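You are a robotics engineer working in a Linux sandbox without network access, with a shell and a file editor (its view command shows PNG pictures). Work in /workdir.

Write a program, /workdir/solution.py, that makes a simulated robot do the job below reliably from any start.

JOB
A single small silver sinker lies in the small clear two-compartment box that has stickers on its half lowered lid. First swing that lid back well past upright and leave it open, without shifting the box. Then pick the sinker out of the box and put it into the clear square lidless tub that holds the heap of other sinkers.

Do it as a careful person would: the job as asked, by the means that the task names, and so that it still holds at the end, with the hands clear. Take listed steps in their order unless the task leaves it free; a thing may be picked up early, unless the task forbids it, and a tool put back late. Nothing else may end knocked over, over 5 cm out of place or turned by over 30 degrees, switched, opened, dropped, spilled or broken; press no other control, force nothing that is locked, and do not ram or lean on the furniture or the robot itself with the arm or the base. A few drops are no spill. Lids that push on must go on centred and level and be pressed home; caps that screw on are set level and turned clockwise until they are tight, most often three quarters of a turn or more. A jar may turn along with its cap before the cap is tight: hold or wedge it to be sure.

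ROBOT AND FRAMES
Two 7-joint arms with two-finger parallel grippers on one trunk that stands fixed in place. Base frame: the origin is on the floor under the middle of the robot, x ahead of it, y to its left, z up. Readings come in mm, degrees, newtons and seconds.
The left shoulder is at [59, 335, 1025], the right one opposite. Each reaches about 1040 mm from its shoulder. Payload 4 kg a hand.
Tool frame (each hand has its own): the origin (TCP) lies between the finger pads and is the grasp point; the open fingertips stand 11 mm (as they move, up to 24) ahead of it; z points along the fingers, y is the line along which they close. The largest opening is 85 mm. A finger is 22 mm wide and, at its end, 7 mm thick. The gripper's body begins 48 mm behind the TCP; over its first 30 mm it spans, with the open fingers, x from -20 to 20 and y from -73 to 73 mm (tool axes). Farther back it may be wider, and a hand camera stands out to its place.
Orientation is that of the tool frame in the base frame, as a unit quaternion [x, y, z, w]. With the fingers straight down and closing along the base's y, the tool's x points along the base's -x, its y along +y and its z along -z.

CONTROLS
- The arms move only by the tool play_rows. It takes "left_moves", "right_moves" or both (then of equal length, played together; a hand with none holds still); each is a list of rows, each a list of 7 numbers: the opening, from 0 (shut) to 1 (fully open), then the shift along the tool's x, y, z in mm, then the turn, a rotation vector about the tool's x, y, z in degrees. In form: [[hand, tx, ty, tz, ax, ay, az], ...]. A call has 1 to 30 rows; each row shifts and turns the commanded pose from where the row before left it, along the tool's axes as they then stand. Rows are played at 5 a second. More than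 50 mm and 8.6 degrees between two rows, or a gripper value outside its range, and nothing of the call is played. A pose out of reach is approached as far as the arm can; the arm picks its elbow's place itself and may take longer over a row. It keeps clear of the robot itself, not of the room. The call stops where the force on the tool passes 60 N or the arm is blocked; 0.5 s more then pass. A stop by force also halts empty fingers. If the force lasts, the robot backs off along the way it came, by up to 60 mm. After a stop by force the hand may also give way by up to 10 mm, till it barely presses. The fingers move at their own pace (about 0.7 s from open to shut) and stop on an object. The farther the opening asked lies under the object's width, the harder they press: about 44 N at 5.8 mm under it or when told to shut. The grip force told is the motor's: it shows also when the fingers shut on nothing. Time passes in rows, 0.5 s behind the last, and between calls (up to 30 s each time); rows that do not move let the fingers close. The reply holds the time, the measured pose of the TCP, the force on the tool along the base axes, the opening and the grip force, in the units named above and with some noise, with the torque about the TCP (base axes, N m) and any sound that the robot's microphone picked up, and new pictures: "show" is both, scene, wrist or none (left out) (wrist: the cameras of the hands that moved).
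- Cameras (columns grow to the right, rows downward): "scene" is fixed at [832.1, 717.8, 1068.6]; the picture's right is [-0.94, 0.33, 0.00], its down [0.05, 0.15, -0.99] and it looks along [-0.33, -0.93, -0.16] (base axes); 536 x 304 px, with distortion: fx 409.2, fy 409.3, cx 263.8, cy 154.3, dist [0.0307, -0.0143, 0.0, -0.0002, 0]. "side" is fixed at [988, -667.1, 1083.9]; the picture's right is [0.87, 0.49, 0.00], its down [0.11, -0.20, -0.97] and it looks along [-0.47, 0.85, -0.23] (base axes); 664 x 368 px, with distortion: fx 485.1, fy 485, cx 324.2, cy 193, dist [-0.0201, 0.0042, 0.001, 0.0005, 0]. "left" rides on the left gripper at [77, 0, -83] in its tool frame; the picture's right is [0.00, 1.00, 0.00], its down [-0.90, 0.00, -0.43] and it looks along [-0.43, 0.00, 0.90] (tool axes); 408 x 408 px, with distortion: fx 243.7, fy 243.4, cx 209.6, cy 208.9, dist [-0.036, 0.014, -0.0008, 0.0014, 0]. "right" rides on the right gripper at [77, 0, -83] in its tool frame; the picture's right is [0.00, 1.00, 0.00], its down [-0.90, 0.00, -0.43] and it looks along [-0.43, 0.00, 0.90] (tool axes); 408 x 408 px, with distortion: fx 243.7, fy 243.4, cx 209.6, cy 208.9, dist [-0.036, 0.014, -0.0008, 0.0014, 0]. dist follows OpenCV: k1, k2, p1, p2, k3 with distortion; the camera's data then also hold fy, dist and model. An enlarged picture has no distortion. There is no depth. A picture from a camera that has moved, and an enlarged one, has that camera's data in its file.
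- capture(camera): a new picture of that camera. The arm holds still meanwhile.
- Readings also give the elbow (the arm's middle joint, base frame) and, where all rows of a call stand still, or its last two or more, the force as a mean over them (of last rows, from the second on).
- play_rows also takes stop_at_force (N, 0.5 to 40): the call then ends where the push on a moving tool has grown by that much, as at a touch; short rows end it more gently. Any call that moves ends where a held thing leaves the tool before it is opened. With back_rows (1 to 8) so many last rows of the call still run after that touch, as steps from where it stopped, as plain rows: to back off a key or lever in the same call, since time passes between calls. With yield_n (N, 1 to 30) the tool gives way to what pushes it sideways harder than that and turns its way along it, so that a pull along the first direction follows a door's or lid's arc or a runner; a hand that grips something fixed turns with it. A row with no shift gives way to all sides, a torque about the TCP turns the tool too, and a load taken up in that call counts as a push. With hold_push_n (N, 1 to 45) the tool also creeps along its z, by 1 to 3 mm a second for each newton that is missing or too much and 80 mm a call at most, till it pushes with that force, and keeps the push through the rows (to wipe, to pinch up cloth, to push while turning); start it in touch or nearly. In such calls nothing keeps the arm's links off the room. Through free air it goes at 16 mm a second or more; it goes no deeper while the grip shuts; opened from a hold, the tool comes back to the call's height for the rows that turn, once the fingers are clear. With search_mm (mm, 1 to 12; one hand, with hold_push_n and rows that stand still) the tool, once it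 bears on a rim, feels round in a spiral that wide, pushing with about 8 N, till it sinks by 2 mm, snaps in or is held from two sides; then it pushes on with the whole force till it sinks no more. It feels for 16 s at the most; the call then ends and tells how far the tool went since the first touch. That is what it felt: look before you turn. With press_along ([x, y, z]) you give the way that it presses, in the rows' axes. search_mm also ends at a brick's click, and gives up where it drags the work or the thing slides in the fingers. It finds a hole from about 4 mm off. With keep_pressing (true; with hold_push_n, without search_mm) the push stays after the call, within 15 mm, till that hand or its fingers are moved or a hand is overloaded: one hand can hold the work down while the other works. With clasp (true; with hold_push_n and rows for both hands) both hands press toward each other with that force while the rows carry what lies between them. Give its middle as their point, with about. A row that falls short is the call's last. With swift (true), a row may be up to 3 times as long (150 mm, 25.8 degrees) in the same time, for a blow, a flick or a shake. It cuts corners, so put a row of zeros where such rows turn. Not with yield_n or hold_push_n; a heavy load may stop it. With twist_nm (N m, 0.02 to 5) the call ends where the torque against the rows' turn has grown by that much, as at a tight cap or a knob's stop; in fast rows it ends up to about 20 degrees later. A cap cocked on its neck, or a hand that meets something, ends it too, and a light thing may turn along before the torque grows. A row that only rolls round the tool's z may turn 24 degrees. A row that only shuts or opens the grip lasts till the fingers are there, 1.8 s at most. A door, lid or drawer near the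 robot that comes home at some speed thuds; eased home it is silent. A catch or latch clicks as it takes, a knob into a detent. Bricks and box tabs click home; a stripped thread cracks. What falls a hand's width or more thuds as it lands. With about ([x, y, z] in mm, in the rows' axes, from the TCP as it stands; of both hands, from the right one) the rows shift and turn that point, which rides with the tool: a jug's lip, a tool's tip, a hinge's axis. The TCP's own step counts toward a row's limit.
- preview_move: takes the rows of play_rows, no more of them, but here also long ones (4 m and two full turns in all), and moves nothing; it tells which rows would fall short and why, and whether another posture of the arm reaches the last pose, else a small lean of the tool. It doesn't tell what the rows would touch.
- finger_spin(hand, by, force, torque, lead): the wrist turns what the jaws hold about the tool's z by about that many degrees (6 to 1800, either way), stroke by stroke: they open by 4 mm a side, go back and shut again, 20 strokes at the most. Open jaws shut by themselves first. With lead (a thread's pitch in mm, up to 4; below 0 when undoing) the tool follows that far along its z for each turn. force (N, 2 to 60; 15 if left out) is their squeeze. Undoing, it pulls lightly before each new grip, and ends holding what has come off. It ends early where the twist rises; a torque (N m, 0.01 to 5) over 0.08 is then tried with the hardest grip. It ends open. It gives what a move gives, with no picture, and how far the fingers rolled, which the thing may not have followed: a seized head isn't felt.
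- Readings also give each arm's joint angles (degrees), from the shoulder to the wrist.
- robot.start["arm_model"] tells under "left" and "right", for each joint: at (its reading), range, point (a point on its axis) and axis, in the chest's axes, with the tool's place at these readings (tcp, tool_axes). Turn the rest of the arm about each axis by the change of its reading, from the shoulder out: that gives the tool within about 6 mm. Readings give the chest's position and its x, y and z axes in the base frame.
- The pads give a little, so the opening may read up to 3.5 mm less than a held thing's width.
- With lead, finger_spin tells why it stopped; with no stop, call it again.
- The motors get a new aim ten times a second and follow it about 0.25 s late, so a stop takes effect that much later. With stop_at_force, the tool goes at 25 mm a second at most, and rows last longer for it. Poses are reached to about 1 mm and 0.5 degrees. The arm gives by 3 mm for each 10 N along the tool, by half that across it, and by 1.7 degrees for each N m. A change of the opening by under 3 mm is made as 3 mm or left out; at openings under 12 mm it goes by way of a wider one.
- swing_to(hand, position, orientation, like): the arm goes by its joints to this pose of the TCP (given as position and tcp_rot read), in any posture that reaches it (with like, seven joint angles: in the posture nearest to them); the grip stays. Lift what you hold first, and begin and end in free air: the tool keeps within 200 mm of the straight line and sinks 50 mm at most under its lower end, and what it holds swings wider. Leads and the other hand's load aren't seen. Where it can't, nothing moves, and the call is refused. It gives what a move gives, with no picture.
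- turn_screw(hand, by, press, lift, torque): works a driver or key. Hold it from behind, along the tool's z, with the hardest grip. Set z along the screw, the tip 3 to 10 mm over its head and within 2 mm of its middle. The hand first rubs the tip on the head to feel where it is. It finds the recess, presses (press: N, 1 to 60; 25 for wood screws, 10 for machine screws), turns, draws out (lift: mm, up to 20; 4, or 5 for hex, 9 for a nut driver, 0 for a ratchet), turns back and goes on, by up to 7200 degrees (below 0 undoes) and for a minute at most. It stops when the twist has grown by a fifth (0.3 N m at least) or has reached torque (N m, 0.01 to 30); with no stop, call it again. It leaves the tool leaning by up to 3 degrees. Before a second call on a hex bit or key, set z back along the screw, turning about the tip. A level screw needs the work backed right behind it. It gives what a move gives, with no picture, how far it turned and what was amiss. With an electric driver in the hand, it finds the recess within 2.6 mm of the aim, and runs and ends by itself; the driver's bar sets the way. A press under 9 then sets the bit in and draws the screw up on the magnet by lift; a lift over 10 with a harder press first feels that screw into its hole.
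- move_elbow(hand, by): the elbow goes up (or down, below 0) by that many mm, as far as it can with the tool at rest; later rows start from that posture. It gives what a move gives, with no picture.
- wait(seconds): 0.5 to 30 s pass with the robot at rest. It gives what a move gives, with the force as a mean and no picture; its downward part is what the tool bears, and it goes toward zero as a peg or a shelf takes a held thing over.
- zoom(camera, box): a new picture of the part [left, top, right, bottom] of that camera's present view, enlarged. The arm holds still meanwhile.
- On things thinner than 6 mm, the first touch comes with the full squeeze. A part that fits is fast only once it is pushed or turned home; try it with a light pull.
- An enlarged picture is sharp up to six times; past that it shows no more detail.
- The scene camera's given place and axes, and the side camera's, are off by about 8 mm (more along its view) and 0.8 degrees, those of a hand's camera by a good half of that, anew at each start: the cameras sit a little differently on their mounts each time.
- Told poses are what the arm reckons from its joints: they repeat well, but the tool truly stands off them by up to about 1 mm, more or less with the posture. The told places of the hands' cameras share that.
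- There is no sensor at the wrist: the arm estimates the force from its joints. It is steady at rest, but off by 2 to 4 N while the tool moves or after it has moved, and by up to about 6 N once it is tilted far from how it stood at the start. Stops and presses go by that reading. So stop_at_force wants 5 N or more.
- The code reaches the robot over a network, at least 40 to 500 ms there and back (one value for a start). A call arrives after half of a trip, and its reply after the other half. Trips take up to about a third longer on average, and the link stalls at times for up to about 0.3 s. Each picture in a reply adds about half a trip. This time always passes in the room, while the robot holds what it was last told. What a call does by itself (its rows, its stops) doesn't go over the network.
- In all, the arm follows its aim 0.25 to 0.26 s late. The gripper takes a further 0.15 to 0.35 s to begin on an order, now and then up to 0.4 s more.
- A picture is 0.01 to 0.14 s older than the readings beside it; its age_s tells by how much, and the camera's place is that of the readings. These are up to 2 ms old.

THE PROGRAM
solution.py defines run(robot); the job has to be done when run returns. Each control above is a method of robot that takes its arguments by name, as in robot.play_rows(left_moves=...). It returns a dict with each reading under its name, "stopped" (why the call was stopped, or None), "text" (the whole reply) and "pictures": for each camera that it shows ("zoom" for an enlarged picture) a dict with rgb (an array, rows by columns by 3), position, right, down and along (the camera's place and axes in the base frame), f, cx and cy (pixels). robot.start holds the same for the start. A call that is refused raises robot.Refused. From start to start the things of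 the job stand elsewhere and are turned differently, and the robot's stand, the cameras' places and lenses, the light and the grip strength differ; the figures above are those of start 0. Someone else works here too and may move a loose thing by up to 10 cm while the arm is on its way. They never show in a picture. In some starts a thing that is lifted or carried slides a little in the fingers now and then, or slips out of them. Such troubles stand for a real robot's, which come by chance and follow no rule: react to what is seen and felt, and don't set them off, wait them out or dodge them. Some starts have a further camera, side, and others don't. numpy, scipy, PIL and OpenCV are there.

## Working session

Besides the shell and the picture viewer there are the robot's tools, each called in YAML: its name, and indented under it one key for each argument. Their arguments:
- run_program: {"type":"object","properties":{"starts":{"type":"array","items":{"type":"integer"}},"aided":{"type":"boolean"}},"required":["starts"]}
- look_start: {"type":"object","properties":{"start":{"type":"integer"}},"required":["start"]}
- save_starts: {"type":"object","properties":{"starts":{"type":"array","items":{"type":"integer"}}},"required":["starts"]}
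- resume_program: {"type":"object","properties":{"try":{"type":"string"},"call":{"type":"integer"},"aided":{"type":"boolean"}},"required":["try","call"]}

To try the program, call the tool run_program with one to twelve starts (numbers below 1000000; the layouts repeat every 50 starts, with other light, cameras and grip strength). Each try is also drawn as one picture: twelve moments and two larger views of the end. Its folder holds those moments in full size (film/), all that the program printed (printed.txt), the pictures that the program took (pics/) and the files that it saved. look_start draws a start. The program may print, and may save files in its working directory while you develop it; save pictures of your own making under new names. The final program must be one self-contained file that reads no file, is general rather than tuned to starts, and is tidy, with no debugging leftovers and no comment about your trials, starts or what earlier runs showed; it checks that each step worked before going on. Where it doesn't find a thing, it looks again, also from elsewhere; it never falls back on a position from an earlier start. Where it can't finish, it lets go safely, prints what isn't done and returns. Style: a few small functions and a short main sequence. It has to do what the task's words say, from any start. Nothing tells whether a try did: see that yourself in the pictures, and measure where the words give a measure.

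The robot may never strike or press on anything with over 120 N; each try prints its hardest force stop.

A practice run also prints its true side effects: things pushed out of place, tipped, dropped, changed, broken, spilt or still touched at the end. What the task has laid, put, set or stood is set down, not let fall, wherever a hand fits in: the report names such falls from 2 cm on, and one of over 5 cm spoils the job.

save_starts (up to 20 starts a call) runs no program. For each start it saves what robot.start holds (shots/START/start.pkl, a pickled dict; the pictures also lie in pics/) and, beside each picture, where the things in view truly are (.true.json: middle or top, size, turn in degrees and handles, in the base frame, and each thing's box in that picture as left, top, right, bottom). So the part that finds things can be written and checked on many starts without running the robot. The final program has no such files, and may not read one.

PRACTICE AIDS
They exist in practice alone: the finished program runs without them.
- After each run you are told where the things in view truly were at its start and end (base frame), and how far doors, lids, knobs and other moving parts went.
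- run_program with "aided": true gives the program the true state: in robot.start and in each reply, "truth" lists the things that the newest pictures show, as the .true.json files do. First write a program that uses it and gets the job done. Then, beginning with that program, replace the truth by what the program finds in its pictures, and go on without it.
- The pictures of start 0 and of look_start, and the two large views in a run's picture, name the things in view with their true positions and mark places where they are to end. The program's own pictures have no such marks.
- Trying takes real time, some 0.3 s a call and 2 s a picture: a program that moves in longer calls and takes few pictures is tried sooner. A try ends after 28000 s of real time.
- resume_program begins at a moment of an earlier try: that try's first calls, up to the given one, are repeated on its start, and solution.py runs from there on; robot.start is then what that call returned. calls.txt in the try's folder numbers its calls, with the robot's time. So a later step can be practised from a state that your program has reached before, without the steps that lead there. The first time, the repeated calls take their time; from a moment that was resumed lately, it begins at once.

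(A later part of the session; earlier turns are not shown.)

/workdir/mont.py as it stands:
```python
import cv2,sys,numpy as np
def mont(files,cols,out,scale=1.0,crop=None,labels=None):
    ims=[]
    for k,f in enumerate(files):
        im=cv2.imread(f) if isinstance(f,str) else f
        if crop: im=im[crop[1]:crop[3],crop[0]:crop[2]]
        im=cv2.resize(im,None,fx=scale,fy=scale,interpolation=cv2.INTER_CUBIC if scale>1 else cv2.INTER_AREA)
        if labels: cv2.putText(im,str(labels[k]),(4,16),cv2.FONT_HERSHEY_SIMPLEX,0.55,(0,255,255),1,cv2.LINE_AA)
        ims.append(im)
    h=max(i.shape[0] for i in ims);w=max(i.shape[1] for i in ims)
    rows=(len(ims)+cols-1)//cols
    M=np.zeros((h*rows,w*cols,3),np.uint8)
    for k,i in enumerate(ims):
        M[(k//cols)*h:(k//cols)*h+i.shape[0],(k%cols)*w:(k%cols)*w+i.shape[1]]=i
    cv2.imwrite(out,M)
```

View /workdir/v/a.png

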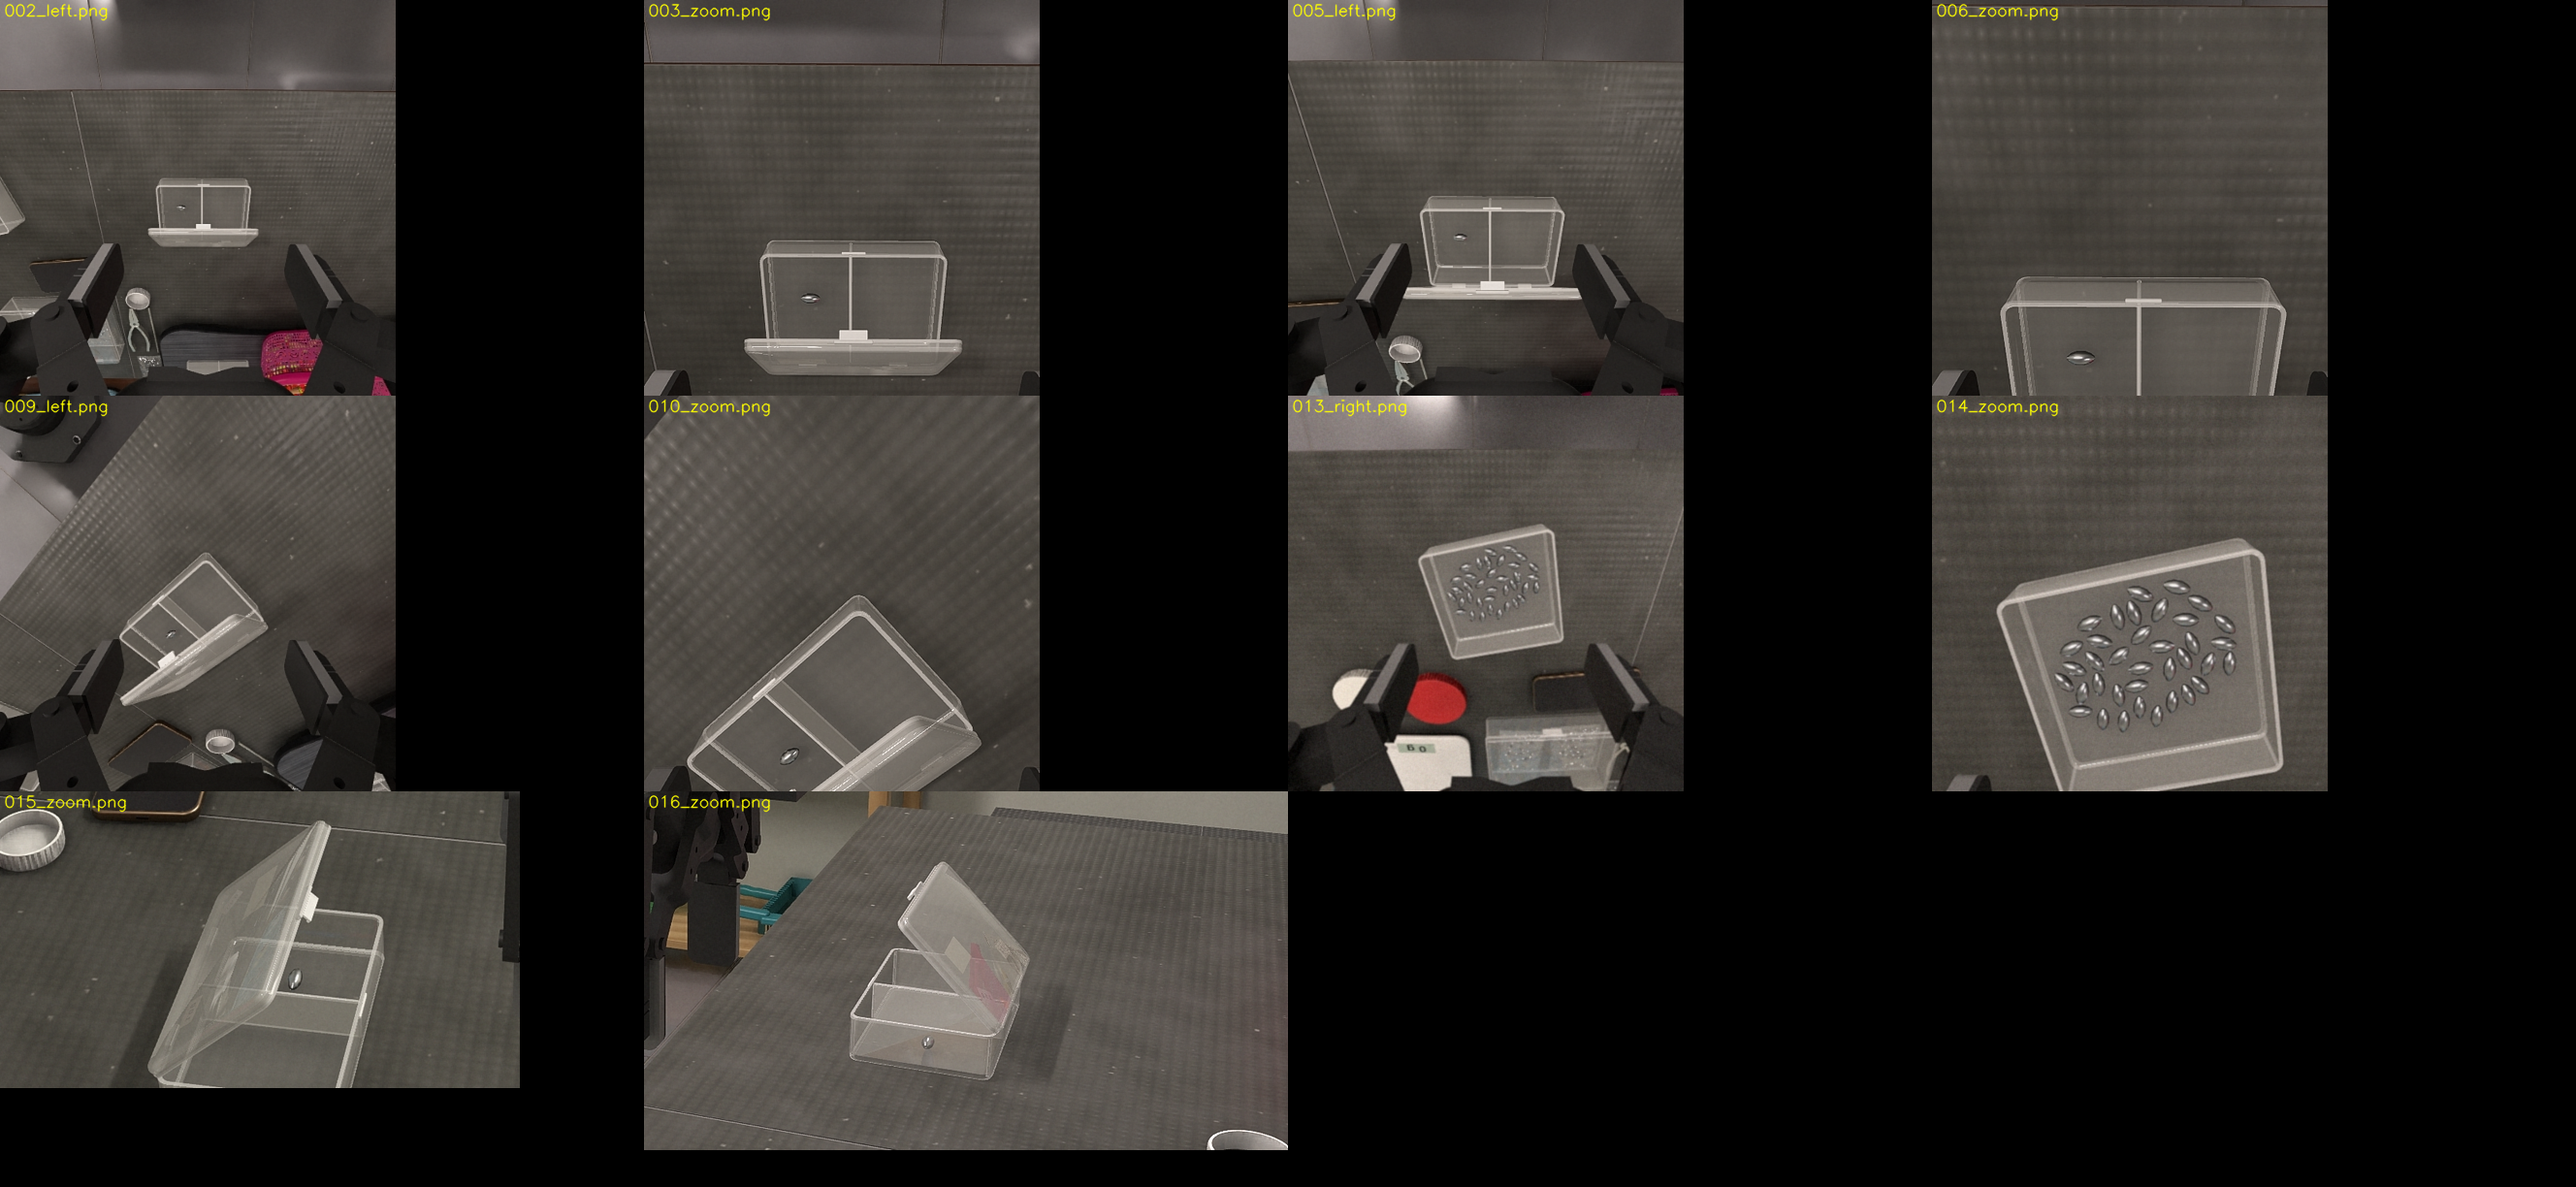

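```bash
cd /workdir; cat > solution.py <<'E'
import numpy as np, pickle, cv2
from scipy.spatial.transform import Rotation as Rot
SH = {'left': np.array([60,335,1025.]), 'right': np.array([60,-335,1025.])}
def orient(az, tilt):
    return Rot.from_euler('ZYX', [az, -tilt, 180], degrees=True)
def tipz(gap):
    return 24.2 - 57.15*(1-np.sqrt(1-((gap/2-5)/57.15)**2))
TIP = np.array([0,0,24.])
LOG=[]
class Arm:
    def __init__(s, robot, side):
        s.robot, s.side, s.gap = robot, side, 85.
        s.read(robot.start); s.az = -180 if side=='left' else 180; s.tilt=0
    def read(s, r):
        s.last = r
        s.R = Rot.from_quat(r[s.side+'_tcp_rot']); s.p = np.array(r[s.side+'_position'], float)
        s.tip = s.p+s.R.apply(TIP)
    def path(s, pts, gap=None, step=30., **kw):
        if gap is not None: s.gap = gap
        rows=[]; p,R = s.p,s.R; a=np.r_[s.tip,s.az,s.tilt]
        for q in pts:
            b=np.array([*q[0],q[1],q[2]],float)
            n=int(max(1,np.ceil(np.linalg.norm((b-a)[:3])/step),np.ceil(np.linalg.norm((b-a)[3:])/7.5)))
            for k in range(1,n+1):
                c=a+(b-a)*k/n; Rn=orient(c[3],c[4]); pn=c[:3]-Rn.apply(TIP)
                rows.append([s.gap/85,*map(float,R.inv().apply(pn-p)),*map(float,(R.inv()*Rn).as_rotvec(degrees=True))]); p,R=pn,Rn
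            a=b
        for i in range(0,len(rows),30):
            r = s.robot.play_rows(**{s.side+'_moves': rows[i:i+30]}, **kw)
            if r['stopped']: break
        s.read(r); s.az,s.tilt=a[3],a[4]
        print(s.side,'tip',np.round(s.tip,1),'err', np.round(s.p-p,1), np.round(np.degrees((s.R.inv()*R).magnitude()),2), r['stopped'], r['time'], r[s.side+'_joint angles'], r[s.side+'_contact_force'], r[s.side+'_finger_gap'], r[s.side+'_grip_force'])
        return r
    def move(s,p,az=None,tilt=None,**kw):
        return s.path([(p,s.az if az is None else az,s.tilt if tilt is None else tilt)],**kw)
    def grip(s,gap):
        s.gap=gap; r=s.robot.play_rows(**{s.side+'_moves':[[gap/85,0,0,0,0,0,0]]*2}); s.read(r)
        print(s.side,'grip',np.round(s.tip,1),r[s.side+'_contact_force'], r[s.side+'_finger_gap'], r[s.side+'_grip_force'], r['stopped'])
    def shot(s,box=None,tag=''):
        r = s.robot.capture(camera=s.side) if box is None else s.robot.zoom(camera=s.side, box=box)
        LOG.append((tag,s.side,r)); pickle.dump(LOG,open('out.pkl','wb'))
        for t in r.get('truth',[]):
            if t['name']!='sinker' : print('   ',tag,t['name'],t['centre'],t.get('now'),t.get('yaw'),t.get('tilt'))
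        return r
def aim(side,p,reach=715):
    d=np.array(p)-SH[side]; az=np.degrees(np.arctan2(d[1],d[0])); h=np.hypot(d[0],d[1])
    for t in range(0,70):
        if np.hypot(h-333.5*np.sin(np.radians(t)), d[2]+333.5*np.cos(np.radians(t)))<reach: break
    return az,t
def run(robot):
    T = {t['name']: t for t in robot.start['truth']}
    piv = np.array(T['labelled sorting box lid']['pivot']); tub = np.array(T['sinker tub']['centre'])
    L, Rr = Arm(robot,'left'), Arm(robot,'right')
    L.move([560,170,1030],0,25); L.shot(tag='survey')
    Rr.move([560,-190,1030],0,25); Rr.shot(tag='survey')
    Rr.move([480,-330,1030],0,25)
    th=45
    L.move(piv+[-190,0,140],0,th); L.shot(tag='box')
    xt=np.array([np.cos(np.radians(th)),0,np.sin(np.radians(th))])
    def P(al,r,s):
        a=np.radians(al); u=np.array([-np.cos(a),0,np.sin(a)]); n=np.array([np.sin(a),0,np.cos(a)])
        return piv+r*u+(s-11*abs(xt@n))*n
    L.move(P(45,120,-10),gap=40); L.shot(tag='pre')
    L.move(P(45,72,-10),stop_at_force=10); L.shot(tag='under')
    for a0,a1 in((45,70),(70,100),(100,130),(130,160)):
        L.path([(P(a,72,0),0,th) for a in np.arange(a0+5,a1+1,5)],stop_at_force=15); L.shot(tag='lid%d'%a1)
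    L.move(L.tip+[-30,0,50]); L.move(piv+[-120,0,130],0,35,gap=85); L.shot(tag='open')
    L.move([480,330,1030],0,25)
    sk=piv+[-46,-33,-23.5]
    az,t=aim('right',sk); print(az,t)
    Rr.move(sk+[-20,-10,100],az,t+5,gap=28); Rr.shot(tag='above')
    d=np.array([np.cos(np.radians(az)),np.sin(np.radians(az)),0]); tr=np.radians(t)
    # lowest corner of the tip
    def G(h): return sk+d*(11*np.cos(tr)-3.0)+[0,0,-3.5+h+11*np.sin(tr)]
    Rr.move(G(40),az,t+0); Rr.shot(tag='above2'); Rr.shot([136,170,272,306],tag='above2z')
    Rr.move(G(8),step=10,stop_at_force=10); Rr.shot([136,170,272,306],tag='low')
    Rr.move(G(-5),step=1,stop_at_force=6); print('floor at',Rr.tip[2]-11*np.sin(tr)); Rr.shot([136,170,272,306],tag='touch')
    Rr.move(G(0.8)); Rr.shot([136,170,272,306],tag='ready')
    Rr.grip(0); Rr.shot([136,170,272,306],tag='shut')
    Rr.move(G(42),step=10); Rr.shot([136,170,272,306],tag='lifted')
    az,t=aim('right',tub)
    Rr.move([*tub[:2],Rr.tip[2]],az,t,step=15); Rr.shot(tag='overtub');Rr.shot([136,170,272,306],tag='overtubz')
    Rr.move([*tub[:2],773+11*np.sin(np.radians(t))],step=5,stop_at_force=8);Rr.shot(tag='intub')
    Rr.grip(22); Rr.shot([136,170,272,306],tag='released')
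    Rr.move(Rr.tip+[0,0,80]); Rr.shot(tag='end')
E
```

```text
(no output)
```

run_program:
  starts: [34]
  aided: true

```text
start 34: the program ran to its end; ended at 66 s after 47 calls; force stops 0; side effects: box left was pushed out of place; sinker tub was pushed out of place; picture: runs/004_start34/film.png
truly, at the start (base frame, mm): labelled sorting box lid middle [817.0, 120.0, 826.0], turned to 44.9 degrees (shut 0.0, open 182.0); spare sinker middle [800.0, 87.0, 767.0], turned -90.0 degrees; sinker tub middle [771.0, -287.0, 778.0], turned 72.0 degrees; sinker middle [722.0, -290.0, 767.0], turned 111.0 degrees; sinker middle [730.0, -268.0, 767.0], turned 61.0 degrees; sinker middle [743.0, -289.0, 767.0], turned 84.0 degrees; sinker middle [739.0, -303.0, 767.0], turned -32.0 degrees; sinker middle [750.0, -264.0, 767.0], turned -75.0 degrees; sinker middle [751.0, -283.0, 767.0], turned -91.0 degrees; sinker middle [759.0, -262.0, 767.0], turned -95.0 degrees; sinker middle [749.0, -315.0, 767.0], turned 32.0 degrees; sinker middle [761.0, -282.0, 767.0], turned 57.0 degrees; sinker middle [758.0, -296.0, 767.0], turned -27.0 degrees; sinker middle [770.0, -263.0, 767.0], turned -123.0 degrees; sinker middle [754.0, -328.0, 767.0], turned -51.0 degrees; sinker middle [765.0, -308.0, 767.0], turned 13.0 degrees
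truly, at the end (base frame, mm): labelled sorting box lid middle [857.0, -215.0, 816.0], turned to 138.6 degrees (shut 0.0, open 182.0); spare sinker middle [796.0, -267.0, 767.0], turned -71.0 degrees; sinker tub middle [768.0, -380.0, 778.0], turned 78.0 degrees; labelled sorting box middle [777.0, -241.0, 775.0], turned -72.0 degrees; sinker middle [778.0, -351.0, 767.0], turned 58.0 degrees; sinker middle [764.0, -355.0, 767.0], turned -118.0 degrees; sinker middle [754.0, -356.0, 767.0], turned -89.0 degrees; sinker middle [796.0, -355.0, 767.0], turned -122.0 degrees; sinker middle [784.0, -360.0, 767.0], turned -114.0 degrees; sinker middle [745.0, -359.0, 767.0], turned -68.0 degrees; sinker middle [808.0, -362.0, 767.0], turned 60.0 degrees; sinker middle [791.0, -372.0, 767.0], turned 73.0 degrees; sinker middle [736.0, -369.0, 767.0], turned -133.0 degrees; sinker middle [726.0, -365.0, 767.0], turned 65.0 degrees; sinker middle [759.0, -376.0, 767.0], turned 61.0 degrees; sinker middle [778.0, -378.0, 767.0], turned 170.0 degrees
truly, parts that move: labelled sorting box lid turns from 0 (shut) to 182 (open) degrees: 44.9 at the start, 44.9 to 138.6 on the way, 138.6 at the end; pliers handle turns from 0 (shut) to 28 (open) degrees: 0 at the start, 0 to 0 on the way, 0 at the end; swivel box lid turns from 0 (shut) to 182 (open) degrees: -0 at the start, -0 to -0 on the way, -0 at the end; scale tare button slides from 0 (shut) to 2 (open) mm: -0 at the start, -0 to -0 on the way, -0 at the end
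 lifted pliers handle [1082.0, -7.0, 765.0] 0.0 None None
    lifted flat-nosed pliers [1082.0, -21.0, 764.0] None -90.0 0
    lifted wooden float [1046.0, 276.0, 821.0] None -79.0 31
    lifted lime barrel float [1051.0, 271.0, 808.0] None -81.0 134
    lifted orange float [1049.0, 298.0, 807.0] None -85.0 51
    lifted swivel bag [1065.0, -104.0, 774.0] None 5.0 0
    lifted wooden float [1051.0, 298.0, 820.0] None -63.0 46
    lifted lime barrel float [1049.0, 322.0, 822.0] None -47.0 6
    lifted orange float [1053.0, 330.0, 799.0] None -47.0 134
right tip [ 771.6 -286.8  789.7] err [0.5 0.2 2.3] 0.21 None 60.5 [1.7, 70.3, -8.3, 28.2, 8.0, 80.6, -1.8] [-1.4, 0.9, 1.8] 0.0 17.9
    overtub labelled sorting box lid [856.0, -203.0, 816.0] 138.6 None None
    overtub spare sinker [795.0, -256.0, 767.0] None -71.0 140
    overtub sinker tub [767.0, -369.0, 778.0] None 78.0 0
    overtub labelled sorting box [776.0, -230.0, 775.0] None -72.0 0
    overtubz labelled sorting box lid [856.0, -203.0, 816.0] 138.6 None None
    overtubz spare sinker [795.0, -256.0, 767.0] None -71.0 141
    overtubz sinker tub [767.0, -369.0, 778.0] None 78.0 0
    overtubz labelled sorting box [776.0, -230.0, 775.0] None -72.0 0
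right tip [ 771.6 -287.7  789.7] err [ 0.4 -0.8 16.5] 0.39 stopped in row 3 (right hand): the force on the tool changed by as much as was asked; the commanded pose now lies on the row's line, as far along as the tool got 62.2 [1.5, 70.0, -8.3, 29.0, 7.8, 79.9, -1.7] [-1.1, 1.0, 3.4] 0.0 18.1
    intub labelled sorting box lid [856.0, -204.0, 816.0] 138.6 None None
    intub spare sinker [796.0, -257.0, 767.0] None -72.0 143
    intub sinker tub [767.0, -370.0, 778.0] None 78.0 0
    intub labelled sorting box [776.0, -230.0, 775.0] None -72.0 0
right grip [ 771.  -286.1  789.9] [-1.4, 1.7, 4.9] 21.4 0.0 None
    released labelled sorting box lid [857.0, -214.0, 816.0] 138.6 None None
    released spare sinker [796.0, -267.0, 767.0] None -71.0 147
    released sinker tub [768.0, -380.0, 778.0] None 78.0 0
    released labelled sorting box [777.0, -241.0, 775.0] None -72.0 0
right tip [ 770.9 -285.8  868.8] err [-0.   0.4 -1.1] 0.26 None 65.3 [2.6, 69.9, -7.7, 14.4, 7.4, 94.9, -0.8] [-1.2, -0.1, -0.3] 21.8 0.1
    end labelled sorting box lid [857.0, -215.0, 816.0] 138.6 None None
    end spare sinker [796.0, -267.0, 767.0] None -71.0 147
    end sinker tub [768.0, -380.0, 778.0] None 78.0 0
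    end labelled sorting box [777.0, -241.0, 775.0] None -72.0 0
```

```bash
cd /workdir; cat > show.py <<'E'
import sys,pickle,cv2
from mont import mont
d=sys.argv[1]; tags=sys.argv[2].split(',') if len(sys.argv)>2 and sys.argv[2] else None
sc=float(sys.argv[3]) if len(sys.argv)>3 else 0.8
L=pickle.load(open(d+'/out.pkl','rb'))
ims=[];lab=[]
for i,(tag,side,r) in enumerate(L):
    if tags and tag not in tags and str(i) not in tags: continue
    for k,p in r['pictures'].items(): ims.append(p['rgb'][:,:,::-1].copy()); lab.append(f'{i} {tag}')
mont(ims,min(len(ims),int(1640/(408*sc))),'v/a.png',sc,labels=lab)
E
grep -E "^(left|right|floor|[0-9])|sorting|spare" runs/004_start34/printed.txt | cut -c1-220 | head -75; python3 show.py runs/004_start34 "" 0.65
```

```text
left tip [ 560.3  170.3 1029.9] err [ 0.2  0.3 -0.2] 0.13 None 5.6 [33.7, 13.0, 12.4, 96.2, 8.7, 48.0, -26.7] [2.4, 0.1, 1.0] 85.0 0.1
    survey labelled sorting box lid [817.0, 120.0, 826.0] 44.9 None None
    survey spare sinker [800.0, 87.0, 767.0] None -90.0 0
right tip [ 560.4 -189.9 1030.5] err [0.3 0.  0.4] 0.24 None 11.4 [12.7, 12.6, -10.2, 96.7, 15.0, 48.4, -29.9] [-0.7, -0.1, 0.4] 85.0 0.1
    survey labelled sorting box lid [817.0, 120.0, 826.0] 44.9 None None
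    survey spare sinker [800.0, 87.0, 767.0] None -90.0 0
right tip [ 479.4 -329.6 1029.5] err [-0.6  0.4 -0.5] 0.21 None 13.6 [-3.3, -1.8, -3.1, 112.9, 0.0, 44.1, 0.1] [2.1, 0.7, -0.1] 85.0 0.2
left tip [655.7 120.2 929.7] err [-0.3  0.2 -0.3] 0.12 None 15.9 [56.0, 31.9, 37.2, 109.1, 29.1, 4.7, -58.3] [2.3, -0.2, 1.7] 85.0 0.1
    box labelled sorting box lid [817.0, 120.0, 826.0] 44.9 None None
    box spare sinker [800.0, 87.0, 767.0] None -90.0 0
    box labelled sorting box [799.0, 120.0, 775.0] None -90.0 0
left tip [746.  118.7 860.6] err [-0.2 -1.1  0.7] 0.61 None 18.8 [41.4, 45.1, 26.9, 95.8, 27.7, 1.4, -56.0] [2.7, 0.1, 1.1] 40.6 0.0
    pre labelled sorting box lid [817.0, 120.0, 826.0] 44.9 None None
    pre spare sinker [800.0, 87.0, 767.0] None -90.0 0
    pre labelled sorting box [799.0, 120.0, 775.0] None -90.0 0
left tip [780.1 120.4 826.4] err [-0.1  0.3  0.4] 0.27 None 21.6 [38.5, 51.5, 25.8, 89.6, 26.8, 1.2, -55.9] [1.8, -0.6, 0.4] 40.6 0.1
    under labelled sorting box lid [817.0, 120.0, 826.0] 44.9 None None
    under spare sinker [800.0, 87.0, 767.0] None -90.0 0
    under labelled sorting box [799.0, 120.0, 775.0] None -90.0 0
left tip [811.9 119.8 854.2] err [-0.2 -0.2 -0.1] 0.31 None 24.1 [32.8, 50.5, 19.1, 82.3, 27.8, 7.8, -52.3] [1.5, -0.3, 0.9] 40.6 0.1
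    lid70 labelled sorting box lid [834.0, 120.0, 834.0] 64.8 None None
    lid70 spare sinker [804.0, 88.0, 767.0] None -90.0 5
    lid70 labelled sorting box [803.0, 120.0, 775.0] None -90.0 0
left tip [852.4 120.8 861.7] err [ 0.2  0.7 -0.3] 0.27 None 26.6 [26.5, 53.4, 11.7, 71.8, 27.4, 15.1, -47.1] [2.4, -1.0, 0.2] 40.6 0.0
    lid100 labelled sorting box lid [865.0, 121.0, 836.0] 81.6 None None
    lid100 spare sinker [822.0, 88.0, 767.0] None -90.0 9
    lid100 labelled sorting box [820.0, 121.0, 775.0] None -90.0 0
left tip [891.9 119.1 846.1] err [ 0.3 -0.8  0.4] 0.46 None 29.2 [22.6, 59.1, 7.4, 61.4, 26.7, 19.0, -42.9] [2.0, 0.0, 1.1] 40.6 0.0
    lid130 labelled sorting box lid [891.0, 121.0, 832.0] 109.3 None None
    lid130 spare sinker [826.0, 89.0, 767.0] None -90.0 6
    lid130 labelled sorting box [825.0, 122.0, 775.0] None -90.0 0
left tip [911.9 120.3 818.5] err [-0.2  0.4 -0.6] 0.52 None 31.3 [21.5, 63.7, 7.1, 56.4, 26.0, 18.9, -42.7] [2.0, 0.1, 1.2] 40.6 0.2
    lid160 labelled sorting box lid [909.0, 121.0, 817.0] 138.4 None None
    lid160 spare sinker [826.0, 89.0, 767.0] None -90.0 6
    lid160 labelled sorting box [825.0, 122.0, 775.0] None -90.0 0
left tip [881.8 119.8 868.5] err [-0.1 -0.7  0. ] 0.37 None 32.7 [23.3, 56.1, 7.9, 63.5, 26.1, 20.1, -42.8] [2.4, -1.2, 1.3] 40.6 0.1
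left tip [725.7 120.5 920.3] err [-0.3  0.5  0.3] 0.34 None 34.7 [25.1, 36.8, 2.5, 85.5, 25.9, 27.4, -43.1] [2.3, -0.8, 1.5] 85.0 0.1
    open labelled sorting box lid [909.0, 121.0, 817.0] 138.4 None None
    open spare sinker [826.0, 89.0, 767.0] None -90.0 6
    open labelled sorting box [825.0, 122.0, 775.0] None -90.0 0
left tip [ 479.5  330.6 1029.9] err [-0.6  0.7 -0.2] 0.37 None 38.1 [-5.7, -1.9, -4.7, 113.1, -1.3, 43.7, 1.6] [1.4, 0.0, 1.0] 85.0 0.0
29.694826755646133 25
right tip [781.2  77.7 867.6] err [1.2 0.7 1.1] 0.24 None 42.3 [25.1, 59.5, -12.5, 46.9, 14.8, 44.7, -6.6] [-2.0, 0.3, 1.2] 28.1 0.0
    above labelled sorting box lid [909.0, 121.0, 817.0] 138.4 None None
    above spare sinker [826.0, 89.0, 767.0] None -90.0 6
    above labelled sorting box [825.0, 122.0, 775.0] None -90.0 0
right tip [805.8  90.5 808.3] err [-0.2 -0.   0.6] 0.21 None 43.8 [27.0, 73.6, -12.8, 23.4, 13.4, 58.4, -2.7] [0.7, 1.1, 2.2] 28.1 0.1
    above2 labelled sorting box lid [909.0, 121.0, 817.0] 138.4 None None
    above2 spare sinker [826.0, 89.0, 767.0] None -90.0 6
    above2 labelled sorting box [825.0, 122.0, 775.0] None -90.0 0
    above2z labelled sorting box lid [909.0, 121.0, 817.0] 138.4 None None
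    above2z spare sinker [826.0, 89.0, 767.0] None -90.0 6
    above2z labelled sorting box [825.0, 122.0, 775.0] None -90.0 0
right tip [806.   89.4 774.6] err [-0.  -1.1 -1.1] 0.21 None 46.2 [26.8, 75.2, -12.4, 26.2, 13.5, 54.1, -3.1] [-0.5, -1.4, -0.3] 28.1 0.0
    low labelled sorting box lid [903.0, 119.0, 817.0] 138.5 None None
    low spare sinker [819.0, 85.0, 767.0] None -89.0 12
    low labelled sorting box [819.0, 117.0, 775.0] None -89.0 0
right tip [806.8  90.6 767.6] err [0.7 0.4 5. ] 0.64 None 49.4 [27.3, 76.3, -11.9, 24.8, 13.7, 54.6, -3.8] [-0.7, -0.2, 5.0] 27.3 0.0
floor at 762.9970163139208
    touch labelled sorting box lid [902.0, 119.0, 817.0] 138.5 None None
    touch spare sinker [819.0, 86.0, 767.0] None -90.0 3
    touch labelled sorting box [818.0, 118.0, 775.0] None -89.0 0
right tip [806.4  90.9 767.5] err [ 0.3  0.5 -1. ] 0.39 None 50.5 [26.9, 75.9, -12.3, 25.8, 13.6, 53.8, -2.9] [-0.8, 0.2, 6.0] 27.3 0.1
    ready labelled sorting box lid [901.0, 120.0, 817.0] 138.5 None None
    ready spare sinker [819.0, 86.0, 767.0] None -89.0 4
    ready labelled sorting box [817.0, 118.0, 775.0] None -89.0 0
right grip [806.4  89.9 767.7] [-1.6, -1.1, 3.1] 0.0 12.5 None
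    shut labelled sorting box lid [897.0, 127.0, 817.0] 138.5 None None
    shut spare sinker [821.0, 94.0, 767.0] None -90.0 110
    shut labelled sorting box [813.0, 125.0, 775.0] None -89.0 0
right tip [804.8  90.9 787.4] err [ -1.    0.4 -22.2] 0.46 stopped in row 3 (right hand): the held thing left the tool; the commanded pose is now the measured one 54.5 [27.1, 75.1, -12.5, 23.6, 13.1, 57.1, -2.5] [-0.8, -
    lifted labelled sorting box lid [895.0, 126.0, 817.0] 138.5 None None
    lifted spare sinker [820.0, 93.0, 767.0] None -90.0 108
    lifted labelled sorting box [811.0, 125.0, 775.0] None -89.0 0
right tip [ 771.6 -286.8  789.7] err [0.5 0.2 2.3] 0.21 None 60.5 [1.7, 70.3, -8.3, 28.2, 8.0, 80.6, -1.8] [-1.4, 0.9, 1.8] 0.0 17.9
```

View /workdir/v/a.png

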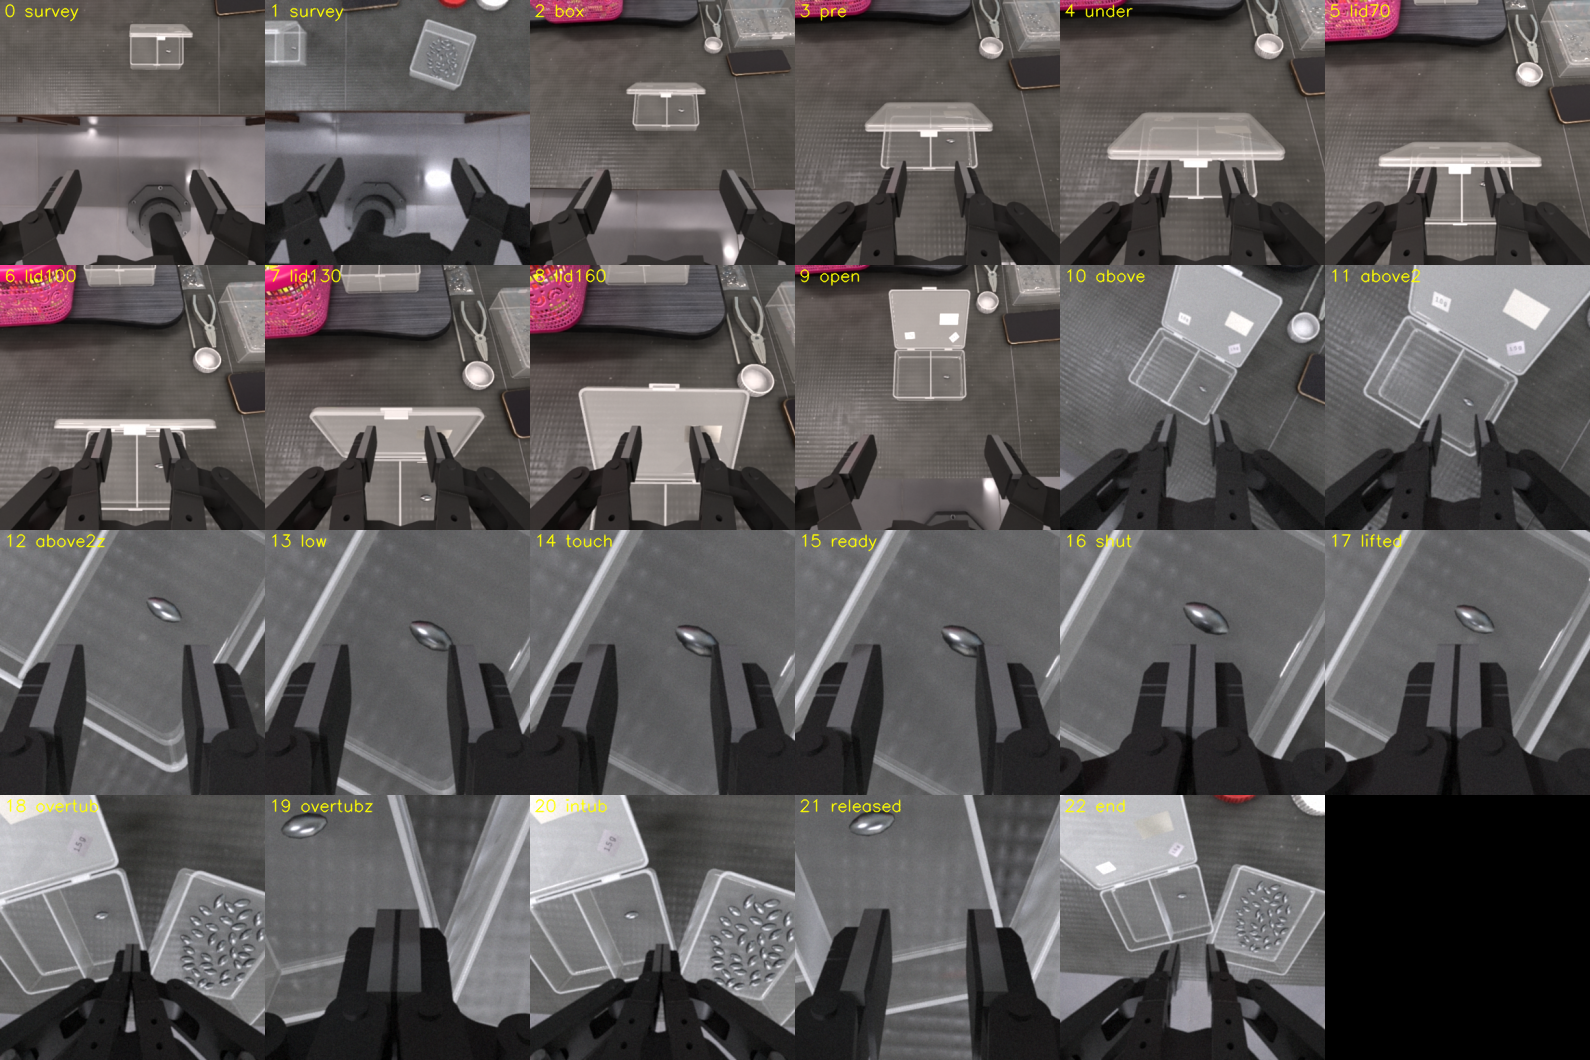

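```bash
cd /workdir; python3 - <<'E'
import pickle,numpy as np
from scipy.spatial.transform import Rotation as Rot
for i in range(0,35,2):
    s=pickle.load(open(f'shots/{i}/start.pkl','rb'))
    o=[]
    for h in('left','right'):
        p=s['pictures'][h];R=Rot.from_quat(s[h+'_tcp_rot'])
        o+=[np.round(R.inv().apply(p['position']-s[h+'_position']),1),np.round(R.inv().apply(p['along']),3),p['f'],p['cx'],p['cy'],p['rgb'].shape[:2]]
    print(i,*o)
E
cat > dev.py <<'E'
import numpy as np, pickle, cv2
from scipy.spatial.transform import Rotation as Rot
np.set_printoptions(suppress=True,precision=1,linewidth=200)
SH = {'left': np.array([60,335,1025.]), 'right': np.array([60,-335,1025.])}
def orient(az, tilt):
    return Rot.from_euler('ZYX', [az, -tilt, 180], degrees=True)
TIP = np.array([0,0,24.])
LOG=[]
class Arm:
    def __init__(s, robot, side):
        s.robot, s.side, s.gap = robot, side, 85.
        s.read(robot.start); s.cmd=np.r_[s.tip,-180 if side=='left' else 180,0]
    def read(s, r):
        s.last = r
        s.R = Rot.from_quat(r[s.side+'_tcp_rot']); s.p = np.array(r[s.side+'_position'], float)
        s.tip = s.p+s.R.apply(TIP)
    def path(s, pts, gap=None, step=30., **kw):
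        if gap is not None: s.gap = gap
        rows=[]; a=s.cmd; R=orient(*a[3:]); p=a[:3]-R.apply(TIP)
        for q in pts:
            b=np.array([*q[0],q[1],q[2]],float)
            n=int(max(1,np.ceil(np.linalg.norm((b-a)[:3])/step),np.ceil(np.linalg.norm((b-a)[3:])/7.5)))
            for k in range(1,n+1):
                c=a+(b-a)*k/n; Rn=orient(c[3],c[4]); pn=c[:3]-Rn.apply(TIP)
                rows.append([s.gap/85,*map(float,R.inv().apply(pn-p)),*map(float,(R.inv()*Rn).as_rotvec(degrees=True))]); p,R=pn,Rn
            a=b
        for i in range(0,len(rows),30):
            r = s.robot.play_rows(**{s.side+'_moves': rows[i:i+30]}, **kw)
            if r['stopped']: break
        s.read(r); s.cmd=a.copy(); err=s.tip-a[:3]
        if r['stopped'] or np.linalg.norm(err)>10: s.cmd[:3]=s.tip
        extra=[l for l in r['text'].split('\n') if not l.startswith(('left_','right_','time','chest'))]
        print(s.side,'tip',s.tip,'err',err, np.round(np.degrees((s.R.inv()*R).magnitude()),2), r['time'], 'elb',r[s.side+'_joint angles'][3], r[s.side+'_contact_force'], r[s.side+'_finger_gap'], r[s.side+'_grip_force'],extra)
        return r
    def move(s,p,az=None,tilt=None,**kw):
        return s.path([(p,s.cmd[3] if az is None else az,s.cmd[4] if tilt is None else tilt)],**kw)
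    def settle(s,p):
        for _ in range(3):
            if np.abs(s.tip-p).max()<0.35: break
            s.move(s.cmd[:3]+p-s.tip)
    def grip(s,gap):
        s.gap=gap; r=s.robot.play_rows(**{s.side+'_moves':[[gap/85,0,0,0,0,0,0]]*2}); s.read(r)
        print(s.side,'grip',s.tip,r[s.side+'_contact_force'], r[s.side+'_finger_gap'], r[s.side+'_grip_force'], r['stopped'])
    def shot(s,box=None,tag=''):
        r = s.robot.capture(camera=s.side) if box is None else s.robot.zoom(camera=s.side, box=box)
        LOG.append((tag,s.side,r)); pickle.dump(LOG,open('out.pkl','wb'))
        T={t['name']:t for t in r.get('truth',[])}
        print('   ',tag,*[(n[-7:],T[n]['centre'],T[n].get('now',T[n].get('yaw'))) for n in ('labelled sorting box lid','labelled sorting box','spare sinker','sinker tub') if n in T])
        return T
def aim(side,p,reach=724,az=None):
    d=np.array(p)-SH[side]
    if az is None: az=np.degrees(np.arctan2(d[1],d[0]))
    for t in range(0,70):
        if np.linalg.norm(d-333.5*orient(az,t).apply([0,0,1]))<reach: break
    return az,t
def low(az,t,gap=0):
    return orient(az,t).apply([-11,0,0])
def open_lid(robot,L,Rr,piv):
    hp=piv+[-91,-35,0]-low(60,45)
    Rr.move(hp+[-20,-30,60],60,45,gap=0); Rr.shot(tag='prehold')
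    Rr.move(hp+[0,0,8]); Rr.move(hp+[0,0,-10],step=2,stop_at_force=6); Rr.move(Rr.cmd[:3]+[0,0,-4]); Rr.shot(tag='hold')
    th,az=45,-20
    C=orient(az,th).apply([[a,b,0] for a in(-11,11) for b in (-7,7)])
    def P(al,r,s):
        a=np.radians(al); u=np.array([-np.cos(a),0,np.sin(a)]); n=np.array([np.sin(a),0,np.cos(a)])
        return piv+[0,30,0]+r*u+(s-(C@n).max())*n
    L.move(piv+[-160,70,130],az,th,gap=0); L.shot(tag='box')
    L.move(P(45,120,-10)); 
    L.move(P(45,74,-10),stop_at_force=10); L.shot(tag='under')
    for a0,a1 in((45,100),(100,160)):
        L.path([(P(a,74,4),az,th) for a in np.arange(a0+5,a1+1,5)],stop_at_force=15); L.shot(tag='lid%d'%a1)
    L.move(L.tip+[-30,10,50]); L.move(piv+[-130,70,130],az,35); L.shot(tag='open')
    Rr.move(Rr.tip+[0,0,40]); L.shot(tag='letgo')
    L.move([480,330,1030],0,25)
E
cat dev.py > solution.py; cat >> solution.py <<'E'
def run(robot):
    T = {t['name']: t for t in robot.start['truth']}
    piv = np.array(T['labelled sorting box lid']['pivot']); tub = np.array(T['sinker tub']['centre'])
    L, Rr = Arm(robot,'left'), Arm(robot,'right')
    for a,y in((L,170),(Rr,-190)):
        a.move([540,y,1030],0,35); a.shot(tag='survey'); a.shot([0,190,204,394],tag='fl'); a.shot([204,190,408,394],tag='fr')
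        a.grip(30); a.shot([126,200,282,356],tag='f30')
    open_lid(robot,L,Rr,piv)
    sk=piv+[-46,-33,-23.5]
    az,t=aim('right',sk); print(az,t)
    Z=[136,170,272,306]
    Rr.move(sk+[-20,-10,100],az,t+5,gap=28); T=Rr.shot(tag='above')
    d=np.array([np.cos(np.radians(az)),np.sin(np.radians(az)),0])
    def G(h,lead=3.0): return np.r_[sk[:2],763+h]-lead*d-low(az,t)
    Rr.move(G(40),az,t); Rr.shot(Z,tag='above2z')
    Rr.move(G(4),step=10,stop_at_force=10)
    Rr.move(G(-10),step=1.5,stop_at_force=5); print('floor at',(Rr.tip+low(az,t))[2])
    Rr.move(G(1.0)); Rr.settle(G(0.8)); Rr.shot(Z,tag='ready')
    Rr.grip(0); Rr.shot(Z,tag='shut')
    Rr.move(G(15),step=5); Rr.shot(Z,tag='lifted')
    Rr.move(G(1),step=5); Rr.grip(28); Rr.shot(Z,tag='released')
    Rr.move(G(60)); Rr.shot(tag='end')
E
```

```text
0 [ 76.6   0.4 -82.8] [-0.43  -0.     0.903] 243.7 209.6 208.9 (408, 408) [ 76.7  -1.1 -82.7] [-0.43  -0.     0.903] 243.7 209.6 208.9 (408, 408)
2 [ 77.4  -0.6 -82.7] [-0.429  0.002  0.903] 243.7 209.6 208.9 (408, 408) [ 76.6   1.  -82.5] [-0.43   0.     0.903] 243.7 209.6 208.9 (408, 408)
4 [ 77.5   0.1 -82.8] [-0.429 -0.     0.904] 243.7 209.6 208.9 (408, 408) [ 76.    1.2 -82.3] [-0.429 -0.001  0.904] 243.7 209.6 208.9 (408, 408)
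6 [ 76.1  -0.1 -82.7] [-0.43   0.002  0.903] 243.7 209.6 208.9 (408, 408) [ 77.4  -0.5 -82.6] [-0.43   0.     0.903] 243.7 209.6 208.9 (408, 408)
8 [ 75.8   0.1 -82.6] [-0.431 -0.     0.902] 243.7 209.6 208.9 (408, 408) [ 77.8  -1.  -82.4] [-0.432  0.     0.902] 243.7 209.6 208.9 (408, 408)
10 [ 77.4  -0.4 -82.7] [-0.43  -0.001  0.903] 243.7 209.6 208.9 (408, 408) [ 76.9   1.1 -82.6] [-0.43  -0.     0.903] 243.7 209.6 208.9 (408, 408)
12 [ 77.5   0.  -82.8] [-0.43   0.     0.903] 243.7 209.6 208.9 (408, 408) [ 75.9   0.8 -82.6] [-0.43   0.001  0.903] 243.7 209.6 208.9 (408, 408)
14 [ 77.6   0.2 -82.8] [-0.431 -0.     0.902] 243.7 209.6 208.9 (408, 408) [ 76.    0.2 -82.6] [-0.431  0.     0.902] 243.7 209.6 208.9 (408, 408)
16 [ 77.7  -0.2 -82.7] [-0.43  -0.001  0.903] 243.7 209.6 208.9 (408, 408) [ 76.4   0.8 -82.8] [-0.43  -0.002  0.903] 243.7 209.6 208.9 (408, 408)
18 [ 77.1   0.3 -82.9] [-0.432  0.     0.902] 243.7 209.6 208.9 (408, 408) [ 76.   -0.3 -82.4] [-0.432  0.001  0.902] 243.7 209.6 208.9 (408, 408)
20 [ 76.2   0.2 -82.7] [-0.429 -0.     0.904] 243.7 209.6 208.9 (408, 408) [ 76.9  -1.1 -82.6] [-0.429  0.     0.904] 243.7 209.6 208.9 (408, 408)
22 [ 76.5  -0.3 -82.6] [-0.431 -0.001  0.902] 243.7 209.6 208.9 (408, 408) [ 78.   -0.4 -82.6] [-0.43  -0.001  0.903] 243.7 209.6 208.9 (408, 408)
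24 [ 76.3   0.1 -82.4] [-0.43  -0.001  0.903] 243.7 209.6 208.9 (408, 408) [ 77.7  -1.  -82.6] [-0.43   0.     0.903] 243.7 209.6 208.9 (408, 408)
26 [ 76.2   0.2 -82.6] [-0.432  0.     0.902] 243.7 209.6 208.9 (408, 408) [ 77.1  -1.4 -82.6] [-0.431  0.002  0.902] 243.7 209.6 208.9 (408, 408)
28 [ 77.2  -0.5 -82.8] [-0.43  -0.     0.903] 243.7 209.6 208.9 (408, 408) [ 77.2   1.  -82.8] [-0.43  -0.001  0.903] 243.7 209.6 208.9 (408, 408)
30 [ 77.8   0.3 -82.6] [-0.43   0.001  0.903] 243.7 209.6 208.9 (408, 408) [ 75.9   0.8 -82.4] [-0.43   0.001  0.903] 243.7 209.6 208.9 (408, 408)
32 [ 76.5  -0.5 -82.6] [-0.431 -0.002  0.902] 243.7 209.6 208.9 (408, 408) [ 77.6  -0.2 -82.5] [-0.431 -0.001  0.902] 243.7 209.6 208.9 (408, 408)
34 [ 77.6   0.1 -82.9] [-0.431 -0.001  0.902] 243.7 209.6 208.9 (408, 408) [ 76.1   0.5 -82.9] [-0.43  -0.     0.903] 243.7 209.6 208.9 (408, 408)
```

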